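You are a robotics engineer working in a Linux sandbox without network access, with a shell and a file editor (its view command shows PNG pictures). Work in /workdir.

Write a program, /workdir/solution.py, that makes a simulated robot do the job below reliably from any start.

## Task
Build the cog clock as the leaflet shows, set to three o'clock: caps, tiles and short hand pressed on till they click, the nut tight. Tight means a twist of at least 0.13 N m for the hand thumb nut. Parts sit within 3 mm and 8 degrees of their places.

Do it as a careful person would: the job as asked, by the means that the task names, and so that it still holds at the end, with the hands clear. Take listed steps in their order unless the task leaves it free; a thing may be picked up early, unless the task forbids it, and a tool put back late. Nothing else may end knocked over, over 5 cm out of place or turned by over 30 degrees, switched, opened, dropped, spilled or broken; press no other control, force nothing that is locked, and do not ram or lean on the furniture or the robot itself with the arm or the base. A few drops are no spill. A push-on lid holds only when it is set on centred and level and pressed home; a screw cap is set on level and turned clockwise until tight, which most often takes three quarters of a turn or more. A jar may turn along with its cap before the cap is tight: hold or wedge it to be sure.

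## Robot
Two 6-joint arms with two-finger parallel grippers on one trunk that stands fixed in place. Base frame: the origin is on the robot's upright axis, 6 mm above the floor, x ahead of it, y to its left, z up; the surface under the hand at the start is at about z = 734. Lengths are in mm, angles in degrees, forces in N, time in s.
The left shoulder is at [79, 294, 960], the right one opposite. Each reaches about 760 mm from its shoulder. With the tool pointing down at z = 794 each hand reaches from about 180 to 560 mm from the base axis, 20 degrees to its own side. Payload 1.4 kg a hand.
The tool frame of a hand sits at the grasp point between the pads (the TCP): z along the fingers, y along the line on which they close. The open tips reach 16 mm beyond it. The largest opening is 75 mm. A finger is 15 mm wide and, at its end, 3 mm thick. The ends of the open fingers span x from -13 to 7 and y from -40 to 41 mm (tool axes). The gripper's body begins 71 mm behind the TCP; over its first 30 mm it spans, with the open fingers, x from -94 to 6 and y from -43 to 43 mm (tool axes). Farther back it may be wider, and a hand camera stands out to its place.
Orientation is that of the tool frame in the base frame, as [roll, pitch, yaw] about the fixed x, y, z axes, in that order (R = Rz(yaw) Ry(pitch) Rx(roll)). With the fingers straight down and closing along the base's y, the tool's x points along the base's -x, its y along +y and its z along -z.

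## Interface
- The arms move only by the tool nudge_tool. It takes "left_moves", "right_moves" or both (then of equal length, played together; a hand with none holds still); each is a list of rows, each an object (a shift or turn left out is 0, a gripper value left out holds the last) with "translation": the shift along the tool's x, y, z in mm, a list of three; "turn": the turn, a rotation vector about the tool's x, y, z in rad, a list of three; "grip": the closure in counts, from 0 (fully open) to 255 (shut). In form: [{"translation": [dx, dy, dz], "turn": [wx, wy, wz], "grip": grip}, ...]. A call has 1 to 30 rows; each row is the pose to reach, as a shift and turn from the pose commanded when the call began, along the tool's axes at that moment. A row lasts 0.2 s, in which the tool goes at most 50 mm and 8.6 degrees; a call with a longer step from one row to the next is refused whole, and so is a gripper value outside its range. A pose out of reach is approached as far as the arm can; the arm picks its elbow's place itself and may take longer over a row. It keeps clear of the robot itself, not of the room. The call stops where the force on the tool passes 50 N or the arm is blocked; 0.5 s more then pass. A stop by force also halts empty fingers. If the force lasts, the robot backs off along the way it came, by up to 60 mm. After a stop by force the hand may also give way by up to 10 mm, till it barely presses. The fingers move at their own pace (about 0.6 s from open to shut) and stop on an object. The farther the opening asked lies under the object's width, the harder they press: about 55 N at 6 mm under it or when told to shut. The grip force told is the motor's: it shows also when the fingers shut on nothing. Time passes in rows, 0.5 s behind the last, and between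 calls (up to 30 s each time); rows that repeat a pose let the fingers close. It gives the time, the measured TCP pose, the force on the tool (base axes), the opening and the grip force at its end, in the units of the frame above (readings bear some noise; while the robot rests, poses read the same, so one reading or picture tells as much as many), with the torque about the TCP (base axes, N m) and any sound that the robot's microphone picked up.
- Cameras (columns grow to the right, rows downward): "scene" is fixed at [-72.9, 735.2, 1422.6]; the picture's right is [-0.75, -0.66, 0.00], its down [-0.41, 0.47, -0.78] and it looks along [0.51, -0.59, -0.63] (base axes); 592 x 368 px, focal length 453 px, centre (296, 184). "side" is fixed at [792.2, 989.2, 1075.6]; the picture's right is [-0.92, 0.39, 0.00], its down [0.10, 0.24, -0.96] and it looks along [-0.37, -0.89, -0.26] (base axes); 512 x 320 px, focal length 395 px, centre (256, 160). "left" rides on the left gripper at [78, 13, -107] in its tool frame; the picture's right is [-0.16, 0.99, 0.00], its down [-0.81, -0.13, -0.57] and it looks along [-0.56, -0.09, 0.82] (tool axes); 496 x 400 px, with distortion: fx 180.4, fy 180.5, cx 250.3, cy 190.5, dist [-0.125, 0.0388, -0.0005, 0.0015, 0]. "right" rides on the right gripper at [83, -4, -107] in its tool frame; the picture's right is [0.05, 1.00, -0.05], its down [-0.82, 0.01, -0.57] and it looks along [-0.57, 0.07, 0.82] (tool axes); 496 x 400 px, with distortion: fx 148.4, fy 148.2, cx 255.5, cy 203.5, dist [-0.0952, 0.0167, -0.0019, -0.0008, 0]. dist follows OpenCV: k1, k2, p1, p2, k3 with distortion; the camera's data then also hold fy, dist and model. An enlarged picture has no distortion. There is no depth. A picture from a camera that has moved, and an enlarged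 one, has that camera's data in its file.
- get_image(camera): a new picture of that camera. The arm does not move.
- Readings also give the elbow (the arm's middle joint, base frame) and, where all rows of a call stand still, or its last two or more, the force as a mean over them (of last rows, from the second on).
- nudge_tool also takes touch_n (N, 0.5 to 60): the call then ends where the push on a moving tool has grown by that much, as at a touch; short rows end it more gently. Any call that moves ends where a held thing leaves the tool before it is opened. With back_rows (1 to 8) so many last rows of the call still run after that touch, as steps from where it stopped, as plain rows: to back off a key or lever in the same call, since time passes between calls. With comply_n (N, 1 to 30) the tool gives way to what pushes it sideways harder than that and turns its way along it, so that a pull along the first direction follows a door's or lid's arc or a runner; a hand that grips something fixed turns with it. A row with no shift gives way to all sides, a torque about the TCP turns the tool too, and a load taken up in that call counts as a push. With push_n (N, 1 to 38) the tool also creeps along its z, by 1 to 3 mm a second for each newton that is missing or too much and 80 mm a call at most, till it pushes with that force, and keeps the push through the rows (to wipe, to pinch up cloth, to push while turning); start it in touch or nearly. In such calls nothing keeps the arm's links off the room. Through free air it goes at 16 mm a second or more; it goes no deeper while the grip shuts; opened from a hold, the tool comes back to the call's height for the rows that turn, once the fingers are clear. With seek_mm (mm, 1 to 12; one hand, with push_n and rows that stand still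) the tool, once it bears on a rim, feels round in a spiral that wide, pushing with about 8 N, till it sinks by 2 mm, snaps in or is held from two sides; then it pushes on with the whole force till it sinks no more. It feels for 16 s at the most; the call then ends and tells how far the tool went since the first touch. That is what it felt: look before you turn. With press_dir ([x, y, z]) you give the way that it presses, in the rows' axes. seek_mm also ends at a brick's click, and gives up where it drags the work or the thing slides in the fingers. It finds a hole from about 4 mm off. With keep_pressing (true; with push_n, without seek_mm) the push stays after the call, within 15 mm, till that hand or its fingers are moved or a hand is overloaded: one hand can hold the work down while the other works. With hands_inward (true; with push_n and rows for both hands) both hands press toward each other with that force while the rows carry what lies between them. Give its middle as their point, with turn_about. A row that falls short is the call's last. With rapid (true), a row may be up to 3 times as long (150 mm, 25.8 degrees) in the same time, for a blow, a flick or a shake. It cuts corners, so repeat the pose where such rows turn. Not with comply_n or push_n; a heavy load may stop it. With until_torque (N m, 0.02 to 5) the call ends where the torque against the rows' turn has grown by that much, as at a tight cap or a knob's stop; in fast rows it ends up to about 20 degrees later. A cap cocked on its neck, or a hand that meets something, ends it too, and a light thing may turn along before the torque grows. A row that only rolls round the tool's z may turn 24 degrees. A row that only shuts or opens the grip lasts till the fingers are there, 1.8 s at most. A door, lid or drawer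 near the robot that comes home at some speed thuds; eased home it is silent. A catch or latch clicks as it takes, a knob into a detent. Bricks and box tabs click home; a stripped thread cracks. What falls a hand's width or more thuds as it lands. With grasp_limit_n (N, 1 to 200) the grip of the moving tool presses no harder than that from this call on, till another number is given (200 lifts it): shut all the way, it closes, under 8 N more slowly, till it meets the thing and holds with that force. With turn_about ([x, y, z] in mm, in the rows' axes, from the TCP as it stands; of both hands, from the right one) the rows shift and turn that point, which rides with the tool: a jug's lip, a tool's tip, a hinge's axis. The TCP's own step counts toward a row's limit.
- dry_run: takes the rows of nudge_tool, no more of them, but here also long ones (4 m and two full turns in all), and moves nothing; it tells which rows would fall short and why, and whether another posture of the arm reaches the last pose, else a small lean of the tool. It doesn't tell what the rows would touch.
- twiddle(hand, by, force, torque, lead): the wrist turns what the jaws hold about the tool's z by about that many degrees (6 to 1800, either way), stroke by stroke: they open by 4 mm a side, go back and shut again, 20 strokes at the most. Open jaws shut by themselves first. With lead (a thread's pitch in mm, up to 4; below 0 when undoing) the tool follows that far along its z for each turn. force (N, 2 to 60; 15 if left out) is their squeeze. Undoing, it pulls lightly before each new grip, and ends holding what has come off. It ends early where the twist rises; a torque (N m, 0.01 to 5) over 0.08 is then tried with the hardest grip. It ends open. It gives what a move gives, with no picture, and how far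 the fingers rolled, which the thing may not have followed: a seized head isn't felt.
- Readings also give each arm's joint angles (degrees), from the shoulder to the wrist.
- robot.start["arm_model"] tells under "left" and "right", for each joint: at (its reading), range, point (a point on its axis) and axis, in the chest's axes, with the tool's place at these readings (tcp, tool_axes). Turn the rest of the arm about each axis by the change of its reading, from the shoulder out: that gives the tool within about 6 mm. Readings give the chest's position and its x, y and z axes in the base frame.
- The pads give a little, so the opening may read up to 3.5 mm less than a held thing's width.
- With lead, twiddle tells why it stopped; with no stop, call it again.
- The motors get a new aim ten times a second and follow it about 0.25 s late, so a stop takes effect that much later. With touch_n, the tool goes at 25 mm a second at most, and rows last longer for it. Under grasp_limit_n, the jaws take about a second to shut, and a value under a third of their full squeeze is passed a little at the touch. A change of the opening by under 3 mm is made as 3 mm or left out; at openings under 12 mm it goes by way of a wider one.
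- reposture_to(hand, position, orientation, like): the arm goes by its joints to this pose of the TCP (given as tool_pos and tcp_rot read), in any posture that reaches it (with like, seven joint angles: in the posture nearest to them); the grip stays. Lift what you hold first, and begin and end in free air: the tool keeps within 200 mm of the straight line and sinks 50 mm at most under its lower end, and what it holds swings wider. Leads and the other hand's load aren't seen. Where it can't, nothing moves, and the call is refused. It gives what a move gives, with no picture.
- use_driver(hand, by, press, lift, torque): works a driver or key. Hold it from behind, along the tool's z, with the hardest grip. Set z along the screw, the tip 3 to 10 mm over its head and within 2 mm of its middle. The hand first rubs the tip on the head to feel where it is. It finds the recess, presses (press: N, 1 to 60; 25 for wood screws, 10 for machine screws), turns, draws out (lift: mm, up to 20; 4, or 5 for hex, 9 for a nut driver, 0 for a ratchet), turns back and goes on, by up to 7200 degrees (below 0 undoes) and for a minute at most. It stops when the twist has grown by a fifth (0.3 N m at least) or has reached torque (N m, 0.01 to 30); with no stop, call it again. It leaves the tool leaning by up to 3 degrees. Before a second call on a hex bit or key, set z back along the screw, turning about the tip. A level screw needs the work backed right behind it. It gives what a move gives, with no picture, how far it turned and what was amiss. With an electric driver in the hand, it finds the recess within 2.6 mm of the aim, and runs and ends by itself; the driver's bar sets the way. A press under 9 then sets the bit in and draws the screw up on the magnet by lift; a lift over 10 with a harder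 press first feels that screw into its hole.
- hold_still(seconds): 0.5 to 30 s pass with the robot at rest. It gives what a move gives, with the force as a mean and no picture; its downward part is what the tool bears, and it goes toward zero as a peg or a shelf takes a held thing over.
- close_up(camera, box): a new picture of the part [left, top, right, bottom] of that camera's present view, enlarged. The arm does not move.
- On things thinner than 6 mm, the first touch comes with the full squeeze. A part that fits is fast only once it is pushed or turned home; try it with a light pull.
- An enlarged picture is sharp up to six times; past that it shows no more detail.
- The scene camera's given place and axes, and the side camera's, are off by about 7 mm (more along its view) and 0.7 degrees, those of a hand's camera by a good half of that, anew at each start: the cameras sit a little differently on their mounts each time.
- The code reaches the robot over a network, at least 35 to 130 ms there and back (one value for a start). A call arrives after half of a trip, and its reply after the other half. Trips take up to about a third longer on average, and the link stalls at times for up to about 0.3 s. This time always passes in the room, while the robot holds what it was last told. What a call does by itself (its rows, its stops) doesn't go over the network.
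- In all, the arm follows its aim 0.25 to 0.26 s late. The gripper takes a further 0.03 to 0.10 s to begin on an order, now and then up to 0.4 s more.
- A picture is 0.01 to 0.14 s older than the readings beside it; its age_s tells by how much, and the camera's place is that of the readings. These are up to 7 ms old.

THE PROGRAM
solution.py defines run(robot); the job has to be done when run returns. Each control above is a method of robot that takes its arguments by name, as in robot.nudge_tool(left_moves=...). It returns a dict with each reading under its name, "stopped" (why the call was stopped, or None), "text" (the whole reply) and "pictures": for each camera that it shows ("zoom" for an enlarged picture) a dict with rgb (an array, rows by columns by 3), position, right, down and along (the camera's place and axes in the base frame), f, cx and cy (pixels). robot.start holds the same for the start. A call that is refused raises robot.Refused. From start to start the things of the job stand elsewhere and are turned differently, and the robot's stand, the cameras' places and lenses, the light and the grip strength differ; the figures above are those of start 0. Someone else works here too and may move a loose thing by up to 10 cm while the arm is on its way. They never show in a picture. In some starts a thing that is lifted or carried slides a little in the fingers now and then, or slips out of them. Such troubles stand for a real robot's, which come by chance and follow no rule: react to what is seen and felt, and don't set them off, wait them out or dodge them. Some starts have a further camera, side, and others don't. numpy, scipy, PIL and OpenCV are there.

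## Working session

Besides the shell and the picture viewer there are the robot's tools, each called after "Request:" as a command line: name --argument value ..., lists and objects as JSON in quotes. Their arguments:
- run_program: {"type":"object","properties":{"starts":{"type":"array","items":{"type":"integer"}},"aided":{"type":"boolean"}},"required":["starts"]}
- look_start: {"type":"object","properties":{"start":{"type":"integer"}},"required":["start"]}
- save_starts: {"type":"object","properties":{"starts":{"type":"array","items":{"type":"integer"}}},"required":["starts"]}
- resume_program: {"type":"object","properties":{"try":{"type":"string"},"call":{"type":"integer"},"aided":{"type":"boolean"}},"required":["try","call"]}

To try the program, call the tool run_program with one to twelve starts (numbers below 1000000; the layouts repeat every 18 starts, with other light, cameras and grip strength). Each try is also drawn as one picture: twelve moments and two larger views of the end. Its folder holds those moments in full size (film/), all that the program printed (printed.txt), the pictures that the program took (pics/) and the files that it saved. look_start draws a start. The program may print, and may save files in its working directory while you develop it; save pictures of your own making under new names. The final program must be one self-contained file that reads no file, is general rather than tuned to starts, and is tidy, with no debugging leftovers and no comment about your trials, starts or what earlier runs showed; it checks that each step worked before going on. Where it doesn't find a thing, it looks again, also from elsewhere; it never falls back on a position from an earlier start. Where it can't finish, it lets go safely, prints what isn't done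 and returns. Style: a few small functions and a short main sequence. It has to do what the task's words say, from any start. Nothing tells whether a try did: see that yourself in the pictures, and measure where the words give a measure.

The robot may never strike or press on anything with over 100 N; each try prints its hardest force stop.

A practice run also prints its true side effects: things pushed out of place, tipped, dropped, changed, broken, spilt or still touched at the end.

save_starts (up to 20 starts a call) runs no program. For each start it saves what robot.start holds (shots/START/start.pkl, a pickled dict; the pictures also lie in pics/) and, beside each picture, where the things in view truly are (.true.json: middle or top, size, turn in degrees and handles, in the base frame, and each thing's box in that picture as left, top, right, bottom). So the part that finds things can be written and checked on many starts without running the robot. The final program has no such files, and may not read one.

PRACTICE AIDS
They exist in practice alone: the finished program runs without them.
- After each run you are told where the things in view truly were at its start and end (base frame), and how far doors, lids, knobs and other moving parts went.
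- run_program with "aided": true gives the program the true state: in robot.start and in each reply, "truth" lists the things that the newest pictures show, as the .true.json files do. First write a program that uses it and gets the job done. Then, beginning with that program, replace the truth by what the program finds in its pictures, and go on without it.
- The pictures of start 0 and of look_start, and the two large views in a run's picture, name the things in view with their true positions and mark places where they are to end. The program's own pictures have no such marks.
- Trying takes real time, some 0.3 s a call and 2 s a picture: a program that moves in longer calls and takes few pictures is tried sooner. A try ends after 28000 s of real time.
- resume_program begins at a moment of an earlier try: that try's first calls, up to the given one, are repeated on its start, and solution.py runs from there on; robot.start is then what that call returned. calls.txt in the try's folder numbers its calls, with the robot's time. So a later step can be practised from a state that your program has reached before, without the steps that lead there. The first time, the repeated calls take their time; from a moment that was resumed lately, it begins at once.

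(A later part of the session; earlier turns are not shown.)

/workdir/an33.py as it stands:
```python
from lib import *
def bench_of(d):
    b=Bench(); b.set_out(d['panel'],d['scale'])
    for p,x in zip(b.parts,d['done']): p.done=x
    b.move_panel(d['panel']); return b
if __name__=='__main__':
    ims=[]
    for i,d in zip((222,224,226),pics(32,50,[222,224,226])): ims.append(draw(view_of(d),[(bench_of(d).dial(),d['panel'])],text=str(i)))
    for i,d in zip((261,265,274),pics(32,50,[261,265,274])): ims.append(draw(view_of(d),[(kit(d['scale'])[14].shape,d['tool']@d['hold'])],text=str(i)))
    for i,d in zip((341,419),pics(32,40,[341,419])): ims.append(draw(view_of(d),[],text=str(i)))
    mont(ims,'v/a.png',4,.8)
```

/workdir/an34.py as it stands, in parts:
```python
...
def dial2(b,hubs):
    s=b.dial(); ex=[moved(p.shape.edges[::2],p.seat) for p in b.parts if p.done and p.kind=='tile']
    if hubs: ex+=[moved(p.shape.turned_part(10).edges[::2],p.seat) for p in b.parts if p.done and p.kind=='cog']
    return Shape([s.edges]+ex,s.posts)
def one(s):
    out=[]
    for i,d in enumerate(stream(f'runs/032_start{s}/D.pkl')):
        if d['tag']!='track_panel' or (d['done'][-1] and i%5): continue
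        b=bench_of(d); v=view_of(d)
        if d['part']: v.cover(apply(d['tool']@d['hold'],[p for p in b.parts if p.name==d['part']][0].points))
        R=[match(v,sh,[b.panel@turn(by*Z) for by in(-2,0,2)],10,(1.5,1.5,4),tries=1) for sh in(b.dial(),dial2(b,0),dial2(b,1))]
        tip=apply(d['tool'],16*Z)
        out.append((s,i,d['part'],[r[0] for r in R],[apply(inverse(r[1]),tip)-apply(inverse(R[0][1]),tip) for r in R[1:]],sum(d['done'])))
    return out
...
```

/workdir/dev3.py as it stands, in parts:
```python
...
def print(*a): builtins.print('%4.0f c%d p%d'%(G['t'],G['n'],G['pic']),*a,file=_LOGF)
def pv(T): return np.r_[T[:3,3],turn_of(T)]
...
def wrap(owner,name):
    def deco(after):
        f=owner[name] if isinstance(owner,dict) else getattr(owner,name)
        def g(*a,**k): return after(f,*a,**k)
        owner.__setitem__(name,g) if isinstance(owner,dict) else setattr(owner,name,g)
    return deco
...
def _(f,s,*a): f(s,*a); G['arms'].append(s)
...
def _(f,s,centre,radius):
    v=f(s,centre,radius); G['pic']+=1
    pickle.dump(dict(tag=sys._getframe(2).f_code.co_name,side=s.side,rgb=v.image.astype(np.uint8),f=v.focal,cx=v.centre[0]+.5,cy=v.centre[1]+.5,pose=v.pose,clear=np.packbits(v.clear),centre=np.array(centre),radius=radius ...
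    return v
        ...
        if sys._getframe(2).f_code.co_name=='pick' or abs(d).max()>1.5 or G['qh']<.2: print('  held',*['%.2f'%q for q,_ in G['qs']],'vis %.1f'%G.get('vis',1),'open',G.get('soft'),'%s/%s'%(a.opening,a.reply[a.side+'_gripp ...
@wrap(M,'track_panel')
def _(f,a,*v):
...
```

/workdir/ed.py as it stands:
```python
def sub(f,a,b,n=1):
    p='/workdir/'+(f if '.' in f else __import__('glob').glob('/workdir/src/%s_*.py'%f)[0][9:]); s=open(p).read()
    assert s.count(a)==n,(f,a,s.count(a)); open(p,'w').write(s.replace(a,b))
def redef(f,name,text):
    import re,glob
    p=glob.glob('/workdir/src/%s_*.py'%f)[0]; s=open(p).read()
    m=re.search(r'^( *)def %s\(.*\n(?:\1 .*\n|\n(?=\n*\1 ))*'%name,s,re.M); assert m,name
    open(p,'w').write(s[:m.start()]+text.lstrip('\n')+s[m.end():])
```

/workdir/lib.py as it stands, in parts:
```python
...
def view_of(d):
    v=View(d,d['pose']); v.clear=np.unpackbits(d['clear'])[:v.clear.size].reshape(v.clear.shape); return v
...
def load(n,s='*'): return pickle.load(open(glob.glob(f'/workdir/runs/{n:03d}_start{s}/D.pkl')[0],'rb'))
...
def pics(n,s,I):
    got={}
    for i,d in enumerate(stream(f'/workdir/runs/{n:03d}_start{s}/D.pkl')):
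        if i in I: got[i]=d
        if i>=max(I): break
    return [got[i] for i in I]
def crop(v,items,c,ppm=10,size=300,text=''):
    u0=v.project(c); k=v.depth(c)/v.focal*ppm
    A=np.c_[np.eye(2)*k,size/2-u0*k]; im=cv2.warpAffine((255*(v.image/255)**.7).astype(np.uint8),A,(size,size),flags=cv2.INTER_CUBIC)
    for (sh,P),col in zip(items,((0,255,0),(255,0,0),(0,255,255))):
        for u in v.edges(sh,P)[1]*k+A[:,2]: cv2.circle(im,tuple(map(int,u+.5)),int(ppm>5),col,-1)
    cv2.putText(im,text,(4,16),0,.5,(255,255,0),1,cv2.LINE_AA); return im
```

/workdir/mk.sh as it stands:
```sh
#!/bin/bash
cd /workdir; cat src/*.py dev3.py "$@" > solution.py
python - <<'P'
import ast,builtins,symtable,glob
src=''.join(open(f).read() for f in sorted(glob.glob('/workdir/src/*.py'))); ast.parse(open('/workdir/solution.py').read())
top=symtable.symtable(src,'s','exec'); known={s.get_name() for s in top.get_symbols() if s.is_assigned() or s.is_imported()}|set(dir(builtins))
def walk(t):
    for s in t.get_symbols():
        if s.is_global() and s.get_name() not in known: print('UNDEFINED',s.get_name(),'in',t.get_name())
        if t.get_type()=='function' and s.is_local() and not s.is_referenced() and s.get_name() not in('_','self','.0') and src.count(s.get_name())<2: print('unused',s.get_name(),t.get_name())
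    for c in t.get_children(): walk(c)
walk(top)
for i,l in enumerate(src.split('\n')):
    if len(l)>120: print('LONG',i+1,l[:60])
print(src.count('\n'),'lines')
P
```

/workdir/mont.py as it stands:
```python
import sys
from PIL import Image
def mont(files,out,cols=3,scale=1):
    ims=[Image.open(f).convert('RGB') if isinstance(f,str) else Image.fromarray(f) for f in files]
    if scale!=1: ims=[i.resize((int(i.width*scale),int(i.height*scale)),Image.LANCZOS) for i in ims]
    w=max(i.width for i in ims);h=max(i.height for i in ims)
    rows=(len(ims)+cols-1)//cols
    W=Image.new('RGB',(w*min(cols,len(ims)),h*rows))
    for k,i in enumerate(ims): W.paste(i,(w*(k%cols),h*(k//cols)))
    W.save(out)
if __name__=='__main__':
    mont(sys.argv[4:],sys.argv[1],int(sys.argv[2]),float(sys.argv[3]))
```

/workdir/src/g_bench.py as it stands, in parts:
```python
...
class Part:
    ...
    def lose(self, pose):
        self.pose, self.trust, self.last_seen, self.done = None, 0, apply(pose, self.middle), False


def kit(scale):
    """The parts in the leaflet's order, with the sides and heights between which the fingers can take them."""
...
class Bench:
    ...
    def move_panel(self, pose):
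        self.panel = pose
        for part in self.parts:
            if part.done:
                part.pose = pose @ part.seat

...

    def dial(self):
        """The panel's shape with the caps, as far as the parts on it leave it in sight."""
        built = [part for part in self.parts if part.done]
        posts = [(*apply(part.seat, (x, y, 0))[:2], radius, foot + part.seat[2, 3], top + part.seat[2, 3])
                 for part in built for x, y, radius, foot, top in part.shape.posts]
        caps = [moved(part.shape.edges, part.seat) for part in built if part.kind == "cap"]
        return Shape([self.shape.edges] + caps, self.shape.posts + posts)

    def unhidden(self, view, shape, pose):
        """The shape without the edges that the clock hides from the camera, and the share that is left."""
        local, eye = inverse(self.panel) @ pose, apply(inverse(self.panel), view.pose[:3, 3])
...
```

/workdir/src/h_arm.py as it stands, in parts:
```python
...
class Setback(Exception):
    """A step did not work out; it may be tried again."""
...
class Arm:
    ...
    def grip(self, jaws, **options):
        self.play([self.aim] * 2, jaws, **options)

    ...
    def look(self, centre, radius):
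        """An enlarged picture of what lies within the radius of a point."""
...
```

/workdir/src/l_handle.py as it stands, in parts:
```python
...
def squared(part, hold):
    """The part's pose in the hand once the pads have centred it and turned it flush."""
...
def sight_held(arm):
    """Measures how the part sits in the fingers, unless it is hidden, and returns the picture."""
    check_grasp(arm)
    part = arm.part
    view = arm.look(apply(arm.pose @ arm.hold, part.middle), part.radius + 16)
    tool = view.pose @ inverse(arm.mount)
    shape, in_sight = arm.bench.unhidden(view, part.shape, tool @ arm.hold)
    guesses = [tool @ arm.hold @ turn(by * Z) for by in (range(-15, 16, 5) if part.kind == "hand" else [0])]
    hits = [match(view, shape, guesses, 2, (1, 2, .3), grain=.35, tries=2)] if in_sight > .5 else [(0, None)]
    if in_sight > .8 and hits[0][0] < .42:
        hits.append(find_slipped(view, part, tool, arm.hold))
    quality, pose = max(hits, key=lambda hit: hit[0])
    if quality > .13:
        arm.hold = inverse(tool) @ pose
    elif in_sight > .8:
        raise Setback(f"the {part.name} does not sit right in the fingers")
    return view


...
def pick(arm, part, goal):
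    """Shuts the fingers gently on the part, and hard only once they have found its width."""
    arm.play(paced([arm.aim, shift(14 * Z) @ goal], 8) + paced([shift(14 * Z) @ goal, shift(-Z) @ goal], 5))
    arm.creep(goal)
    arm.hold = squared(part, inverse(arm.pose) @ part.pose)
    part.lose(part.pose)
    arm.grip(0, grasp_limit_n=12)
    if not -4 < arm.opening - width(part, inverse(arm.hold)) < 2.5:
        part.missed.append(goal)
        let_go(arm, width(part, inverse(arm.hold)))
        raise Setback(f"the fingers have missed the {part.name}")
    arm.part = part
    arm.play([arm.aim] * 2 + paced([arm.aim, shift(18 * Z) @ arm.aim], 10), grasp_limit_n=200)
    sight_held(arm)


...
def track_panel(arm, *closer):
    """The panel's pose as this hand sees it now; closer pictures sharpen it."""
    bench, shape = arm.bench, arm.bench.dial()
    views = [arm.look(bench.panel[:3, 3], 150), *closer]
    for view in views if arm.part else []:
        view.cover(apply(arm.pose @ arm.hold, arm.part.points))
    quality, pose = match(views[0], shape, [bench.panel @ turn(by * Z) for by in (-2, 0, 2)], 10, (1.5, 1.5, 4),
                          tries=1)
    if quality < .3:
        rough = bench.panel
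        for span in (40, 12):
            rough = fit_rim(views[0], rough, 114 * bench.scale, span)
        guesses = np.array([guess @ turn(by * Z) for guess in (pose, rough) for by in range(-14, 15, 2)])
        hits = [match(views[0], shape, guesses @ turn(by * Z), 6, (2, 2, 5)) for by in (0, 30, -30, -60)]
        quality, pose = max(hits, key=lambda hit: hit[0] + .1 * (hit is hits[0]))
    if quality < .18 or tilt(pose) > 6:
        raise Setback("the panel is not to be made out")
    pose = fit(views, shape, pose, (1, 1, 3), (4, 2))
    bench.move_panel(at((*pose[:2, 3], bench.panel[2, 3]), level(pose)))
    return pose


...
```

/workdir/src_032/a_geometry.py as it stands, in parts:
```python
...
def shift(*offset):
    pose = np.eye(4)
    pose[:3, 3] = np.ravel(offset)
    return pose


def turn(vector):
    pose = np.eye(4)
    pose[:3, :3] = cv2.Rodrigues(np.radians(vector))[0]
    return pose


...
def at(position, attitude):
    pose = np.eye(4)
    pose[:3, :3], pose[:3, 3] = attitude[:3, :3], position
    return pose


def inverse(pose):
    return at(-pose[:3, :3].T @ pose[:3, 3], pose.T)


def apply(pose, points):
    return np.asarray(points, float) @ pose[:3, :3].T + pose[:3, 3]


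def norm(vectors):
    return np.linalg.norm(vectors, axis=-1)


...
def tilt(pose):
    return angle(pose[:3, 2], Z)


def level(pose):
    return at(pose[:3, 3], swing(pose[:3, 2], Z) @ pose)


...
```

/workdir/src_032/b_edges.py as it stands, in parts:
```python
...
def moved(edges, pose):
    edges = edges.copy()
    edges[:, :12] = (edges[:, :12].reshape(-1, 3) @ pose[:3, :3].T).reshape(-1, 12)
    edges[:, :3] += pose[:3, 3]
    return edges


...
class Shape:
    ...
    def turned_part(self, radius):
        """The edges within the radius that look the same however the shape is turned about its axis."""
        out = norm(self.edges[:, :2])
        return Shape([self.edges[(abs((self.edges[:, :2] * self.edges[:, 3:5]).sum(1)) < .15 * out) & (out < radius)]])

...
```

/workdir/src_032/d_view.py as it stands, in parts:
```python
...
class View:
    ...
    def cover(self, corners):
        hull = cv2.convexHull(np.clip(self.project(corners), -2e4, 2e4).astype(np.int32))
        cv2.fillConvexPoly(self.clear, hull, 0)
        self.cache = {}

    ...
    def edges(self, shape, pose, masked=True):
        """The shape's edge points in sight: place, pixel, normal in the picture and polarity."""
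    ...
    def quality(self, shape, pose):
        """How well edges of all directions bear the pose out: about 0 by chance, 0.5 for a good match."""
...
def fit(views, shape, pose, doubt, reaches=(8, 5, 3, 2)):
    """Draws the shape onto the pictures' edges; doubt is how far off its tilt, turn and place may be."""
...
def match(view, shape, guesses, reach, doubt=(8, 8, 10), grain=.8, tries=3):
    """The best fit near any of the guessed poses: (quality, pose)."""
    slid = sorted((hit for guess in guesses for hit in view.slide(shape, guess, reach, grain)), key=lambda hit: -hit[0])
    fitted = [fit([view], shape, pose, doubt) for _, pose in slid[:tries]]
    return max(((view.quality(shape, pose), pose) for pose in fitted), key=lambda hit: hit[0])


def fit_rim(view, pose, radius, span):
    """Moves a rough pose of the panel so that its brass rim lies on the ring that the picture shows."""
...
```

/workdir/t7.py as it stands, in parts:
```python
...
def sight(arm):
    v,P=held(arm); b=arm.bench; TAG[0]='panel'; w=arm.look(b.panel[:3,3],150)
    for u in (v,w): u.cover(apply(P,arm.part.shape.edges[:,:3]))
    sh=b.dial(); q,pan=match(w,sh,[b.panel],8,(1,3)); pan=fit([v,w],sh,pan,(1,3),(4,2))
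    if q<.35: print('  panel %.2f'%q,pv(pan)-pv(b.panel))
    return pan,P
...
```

```bash
cd /workdir && cat > an35.py <<'E'
from an34 import *
import time
R=pickle.load(open('an34.pkl','rb')); R=sorted(R,key=lambda r:min(r[3]))[:24]
def one(r):
    s,i=r[:2]; d=pics(32,s,[i])[0]; b=bench_of(d); v=view_of(d)
    if s==50 and i in(224,226): b.panel=pics(32,s,[222])[0]['panel']
    if d['part']: v.cover(apply(d['tool']@d['hold'],[p for p in b.parts if p.name==d['part']][0].points))
    sh=dial2(b,1); t=time.time(); tip=apply(d['tool'],16*Z)
    A=match(v,sh,[b.panel@turn(by*Z) for by in(-2,0,2)],10,(1.5,1.5,4),tries=1)
    B=match(v,sh,[shift(x)@b.panel for x in itertools.product((-4,0,4),repeat=3)],4,(1.5,1.5,4),tries=5); t=time.time()-t
    C=max(((v.quality(sh,P),P) for P in (fit([v],sh,shift(x)@b.panel,(1.5,1.5,4),(16,8,5,3,2)) for x in itertools.product((-4,4),repeat=3))),key=lambda h:h[0])
    return '%d %d %s A %.2f B %.2f C %.2f %s %s %.1fs'%(s,i,d['part'],A[0],B[0],C[0],pv(inverse(b.panel)@B[1]).round(1),(apply(inverse(B[1]),tip)-apply(inverse(C[1]),tip)).round(1),t)
print('\n'.join(Pool(2).map(one,R,1)))
E
time python an35.py; cat sh3.py
```

```text
50 226 tile XII A 0.10 B 0.12 C 0.10 [-2.7  7.8  0.9  1.9  0.1  1.2] [ 3.9 -0.2 -0.3] 1.6s
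50 222 tile XII A 0.13 B 0.20 C 0.18 [-2.9  8.2  1.1  1.5  0.1 -0.1] [ 0.6 -0.8  0.4] 1.7s
50 224 tile XII A 0.45 B 0.45 C 0.45 [-0.3  3.2 -1.1  0.4  0.3  0.1] [ 0. -0.  0.] 1.2s
47 118 red cog A 0.48 B 0.48 C 0.48 [-4.4 -4.3  3.3  0.3 -0.2  0.2] [0. 0. 0.] 1.0s
47 82 silver cog A 0.33 B 0.45 C 0.45 [-1.  -6.2  4.2  0.5 -0.2  0.1] [-0.  0. -0.] 1.1s
47 158 cap at 12 A 0.12 B 0.46 C 0.46 [ 0.4 -6.3  2.6  0.3 -0.2 -0.3] [ 0.  0. -0.] 1.3s
47 198 tile XII A 0.15 B 0.44 C 0.44 [-1.5 -3.7  4.8  0.8 -0.1 -0.1] [-0.  0. -0.] 1.2s
40 464 tile XII A 0.30 B 0.51 C 0.51 [-2.2  2.5 -1.9  0.2 -0.1  0.1] [ 0. -0.  0.] 1.3s
47 104 blue cog A 0.40 B 0.45 C 0.45 [ 4.3  3.7 -0.9 -0.1 -0.3 -0.3] [ 0. -0. -0.] 1.0s
50 237 None A 0.25 B 0.26 C 0.06 [-5.6 11.   7.   1.6 -0.5  0.5] [ 4.8 -9.6  3.3] 1.6s
9 219 tile XII A 0.19 B 0.49 C 0.49 [-1.5  2.8 -1.6  0.3  0.   0. ] [-0. -0.  0.] 1.5s
47 200 tile XII A 0.27 B 0.40 C 0.40 [-1.1 -1.9  4.2  0.6 -0.1 -0.7] [0. 0. 0.] 1.3s
47 142 cap at 4 A 0.43 B 0.43 C 0.43 [ 4.7  3.2 -0.1 -0.  -0.4 -0.3] [ 0. -0. -0.] 1.1s
0 200 tile XII A 0.29 B 0.29 C 0.29 [-0.6  0.4 -0.7  0.3 -0.1  0.1] [0. 0. 0.] 1.1s
50 232 tile XII A 0.29 B 0.29 C 0.29 [ 1.  -0.9 -2.2  0.3  0.3  0.1] [-0.   0.  -0.2] 1.0s
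0 198 tile XII A 0.29 B 0.29 C 0.22 [-0.8  0.4 -1.6  0.3 -0.   0.2] [-0.2  0.2 -0. ] 1.1s
50 234 tile XII A 0.30 B 0.30 C 0.30 [ 1.3 -0.5 -1.5  0.2  0.2  0.1] [0. 0. 0.] 1.1s
48 225 tile XII A 0.32 B 0.32 C 0.32 [-0.2  0.6 -0.6  0.1 -0.2  0.1] [ 0.  0. -0.] 0.9s
48 265 None A 0.48 B 0.48 C 0.48 [-2.7  1.5  0.5  0.1 -0.3  0.5] [ 0.  0. -0.] 1.8s
52 243 None A 0.28 B 0.28 C 0.28 [-0.5  0.1  0.4 -0.1  0.5  0.1] [-0.  0. -0.] 1.0s
38 219 tile XII A 0.33 B 0.33 C 0.08 [ 0.6 -0.  -0.2 -0.1  0.3  0.1] [ 0.   4.7 -0.2] 1.2s
38 154 None A 0.33 B 0.33 C 0.33 [ 0.5  0.2  1.9  0.2 -0.2 -0. ] [ 0. -0. -0.] 1.0s
0 201 None A 0.33 B 0.33 C 0.33 [ 0.7  0.3  1.   0.4 -0.1 -0.1] [ 0.  0. -0.] 0.9s
52 230 tile VI A 0.29 B 0.29 C 0.29 [-2.1  2.  -1.6 -0.1  0.4  0.3] [-0.  0. -0.] 1.2s
from lib import *
import sys
run,s=int(sys.argv[1]),sys.argv[2]; I=[int(a) for a in sys.argv[3:]]; A=[];B=[]
for i,d in zip(I,pics(run,s,I)):
    b=Bench(); b.set_out(d['panel'],d['scale']); v=view_of(d)
    if d['part']:
        part=[p for p in b.parts if p.name==d['part']][0]; H=d['tool']@d['hold']; it=[(part.shape,H)]; c=apply(H,part.middle)
    else: it=[]; c=d['centre']
    A.append(crop(v,[],c,4,300,str(i))); B.append(crop(v,it,c,4,300))
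mont(A+B,'v/a.png',len(I),1)
real	0m35.059s
user	1m7.345s
sys	0m0.937s
```

```bash
cd /workdir && cat > e35.py <<'E'
from ed import *
redef('g','dial','''
    def dial(self):
        """The panel's shape with the hubs, caps and tiles on it, as far as they leave each other in sight."""
        built = [part for part in self.parts if part.done]
        posts = [(*apply(part.seat, (x, y, 0))[:2], radius, foot + part.seat[2, 3], top + part.seat[2, 3])
                 for part in built for x, y, radius, foot, top in part.shape.posts]
        marks = [moved((part.shape.turned_part(10) if part.kind == "cog" else part.shape).edges[::2], part.seat)
                 for part in built if part.kind in ("cog", "cap", "tile")]
        return Shape([self.shape.edges] + marks, self.shape.posts + posts)
''')
redef('l','track_panel','''
def match_panel(view, shape, pose):
    """The best match for the panel, sought ever farther from the given pose: (merit, pose)."""
    hits = [match(view, shape, [pose @ turn(by * Z) for by in (-2, 0, 2)], 10, (1.5, 1.5, 4), tries=1)]
    if hits[0][0] < .38:
        steps = itertools.product(range(-10, 11, 5), range(-10, 11, 5), (-5, 0, 5))
        hits.append(match(view, shape, [shift(step) @ pose for step in steps], 4, (1.5, 1.5, 4), tries=6))
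    if all(quality < .3 for quality, _ in hits):
        rough = pose
        for span in (40, 12):
            rough = fit_rim(view, rough, norm(shape.edges[0, :2]), span)
        guesses = np.array([guess @ turn(by * Z) for guess in (pose, rough) for by in range(-14, 15, 2)])
        for by in (0, 30, -30, -60):
            quality, found = match(view, shape, guesses @ turn(by * Z), 6, (2, 2, 5))
            hits.append((quality - (.12 if by else .08), found))
    return max(hits, key=lambda hit: hit[0])


def track_panel(arm, *closer):
    """The panel's pose as this hand sees it now; closer pictures sharpen it."""
    bench, shape = arm.bench, arm.bench.dial()
    views = [arm.look(bench.panel[:3, 3], 150), *closer]
    for view in views if arm.part else []:
        view.cover(apply(arm.pose @ arm.hold, arm.part.points))
    merit, pose = match_panel(views[0], shape, bench.panel)
    if merit < .2 or tilt(pose) > 6:
        raise Setback("the panel is not to be made out")
    pose = fit(views, shape, pose, (1, 1, 3), (4, 2))
    bench.move_panel(at((*pose[:2, 3], bench.panel[2, 3]), level(pose)))
    return pose
''')
sub('l','def match_panel(view, shape, pose):\n    """The best match for the panel, sought ever farther from the given pose: (merit, pose)."""\n','def match_panel(view, bench):\n    """The best match for the panel, sought ever farther from where it was: (merit, pose)."""\n    shape, pose = bench.dial(), bench.panel\n')
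sub('l','norm(shape.edges[0, :2])','114 * bench.scale')
sub('l','''    bench, shape = arm.bench, arm.bench.dial()
''','''    bench = arm.bench
''')
sub('l','match_panel(views[0], shape, bench.panel)','match_panel(views[0], bench)')
sub('l','fit(views, shape, pose, (1, 1, 3), (4, 2))','fit(views, bench.dial(), pose, (1, 1, 3), (4, 2))')
sub('dev3.py',"@wrap(M,'track_panel')","@wrap(M,'match_panel')\ndef _(f,*a): r=f(*a); G['q']=r[0]; return r\n@wrap(M,'track_panel')")
E
python e35.py; cat > an36.py <<'E'
from an34 import *
import time
R=pickle.load(open('an34.pkl','rb')); R=sorted(R,key=lambda r:min(r[3]))[:16]+[(38,331),(50,-224),(50,-226)]
def one(r):
    s,i=r[:2]; d=pics(32,s,[abs(i)])[0]; b=bench_of(d); v=view_of(d)
    if s==50 and i in(224,226): b.panel=pics(32,s,[222])[0]['panel']
    if d['part']: v.cover(apply(d['tool']@d['hold'],[p for p in b.parts if p.name==d['part']][0].points))
    t=time.time(); q,P=match_panel(v,b)
    return '%d %d %s %s %.2f %s %.1fs'%(s,i,d['side'],d['part'],q,pv(inverse(b.panel)@P).round(1),time.time()-t)
print('\n'.join(Pool(2).map(one,R,1)))
E
python an36.py; python - <<'E'
from lib import *
A=[];B=[]
for s,i in((41,219),(48,175),(52,187)):
    d=pics(32,s,[i])[0]; v=view_of(d); part=[p for p in kit(d['scale']) if p.name==d['part']][0]; H=d['tool']@d['hold']; c=apply(H,part.middle)
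    A.append(crop(v,[],c,7,260,str(s))); B.append(crop(v,[(part.shape,H)],c,7,260))
mont(A+B,'v/a.png',6,1)
E
```

```text
50 226 left tile XII 0.37 [-3.  12.3  1.   0.6  0.1  0.5] 1.5s
50 222 left tile XII 0.51 [-2.6 11.3  1.2  0.6  0.2  0.4] 1.4s
50 224 left tile XII 0.46 [-0.3  3.2 -1.2  0.3  0.3  0.1] 0.2s
47 118 left red cog 0.48 [-4.3 -4.3  3.3  0.3 -0.2  0.2] 0.2s
47 82 left silver cog 0.45 [-1.  -6.2  4.2  0.5 -0.2  0.1] 1.6s
47 158 left cap at 12 0.46 [ 0.4 -6.3  2.6  0.3 -0.2 -0.3] 1.9s
47 198 left tile XII 0.45 [-1.5 -3.7  4.8  0.8 -0.1 -0.1] 1.6s
40 464 left tile XII 0.41 [-2.4  2.1 -1.9  0.3 -0.2 -0.1] 0.2s
47 104 left blue cog 0.40 [ 4.1  3.1 -0.3 -0.3 -0.1 -0.3] 0.2s
50 237 left None 0.52 [-4.2 13.4  6.   0.8 -0.   0.6] 2.0s
9 219 left tile XII 0.49 [-1.5  2.8 -1.6  0.3  0.   0. ] 0.2s
47 200 left tile XII 0.40 [-1.1 -1.9  4.2  0.6 -0.1 -0.7] 1.8s
47 142 left cap at 4 0.43 [ 4.7  3.2 -0.1 -0.  -0.4 -0.3] 0.2s
0 200 left tile XII 0.30 [-0.6  0.4 -0.7  0.4 -0.1  0.1] 1.5s
50 232 left tile XII 0.31 [ 1.  -0.9 -2.2  0.3  0.3  0. ] 1.4s
0 198 left tile XII 0.31 [-0.7  0.4 -1.6  0.3 -0.   0.1] 1.5s
38 331 right None 0.33 [-0.  -0.8 -0.5  0.   0.2 -6.8] 8.5s
50 -224 left tile XII 0.38 [  4.8  -1.3  -1.2   0.4   0.3 -13.1] 4.4s
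50 -226 left tile XII 0.37 [-2.7  9.2  1.   0.5  0.1  0.5] 1.6s
```

View /workdir/v/a.png

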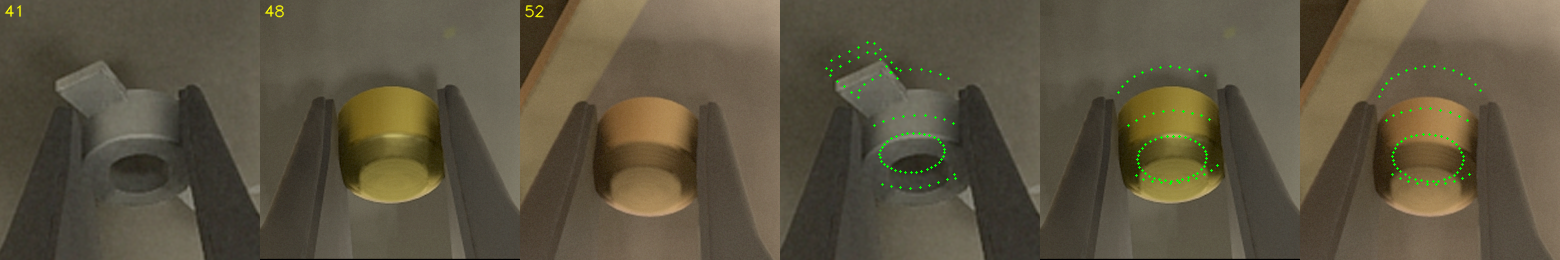

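```bash
cd /workdir && cat > e36.py <<'E'
from ed import *
sub('l','''    if quality > .13:
        arm.hold = inverse(tool) @ pose
    elif in_sight > .8:
''','''    on_pin = norm((tool @ arm.hold - arm.bench.panel @ part.seat)[:3, 3]) < part.pin
    if quality > (.25 if on_pin else .13):
        arm.hold = inverse(tool) @ pose
    elif in_sight > .8 and not on_pin:
''')
sub('l','''    arm.hold = squared(part, inverse(arm.pose) @ part.pose)
    part.lose(part.pose)
    arm.grip(0, grasp_limit_n=12)
''','''    arm.grip(0, grasp_limit_n=12)
    arm.hold = squared(part, inverse(arm.pose) @ part.pose)
    part.lose(part.pose)
''')
E
python e36.py; ./mk.sh
```

```text
1655 lines
```

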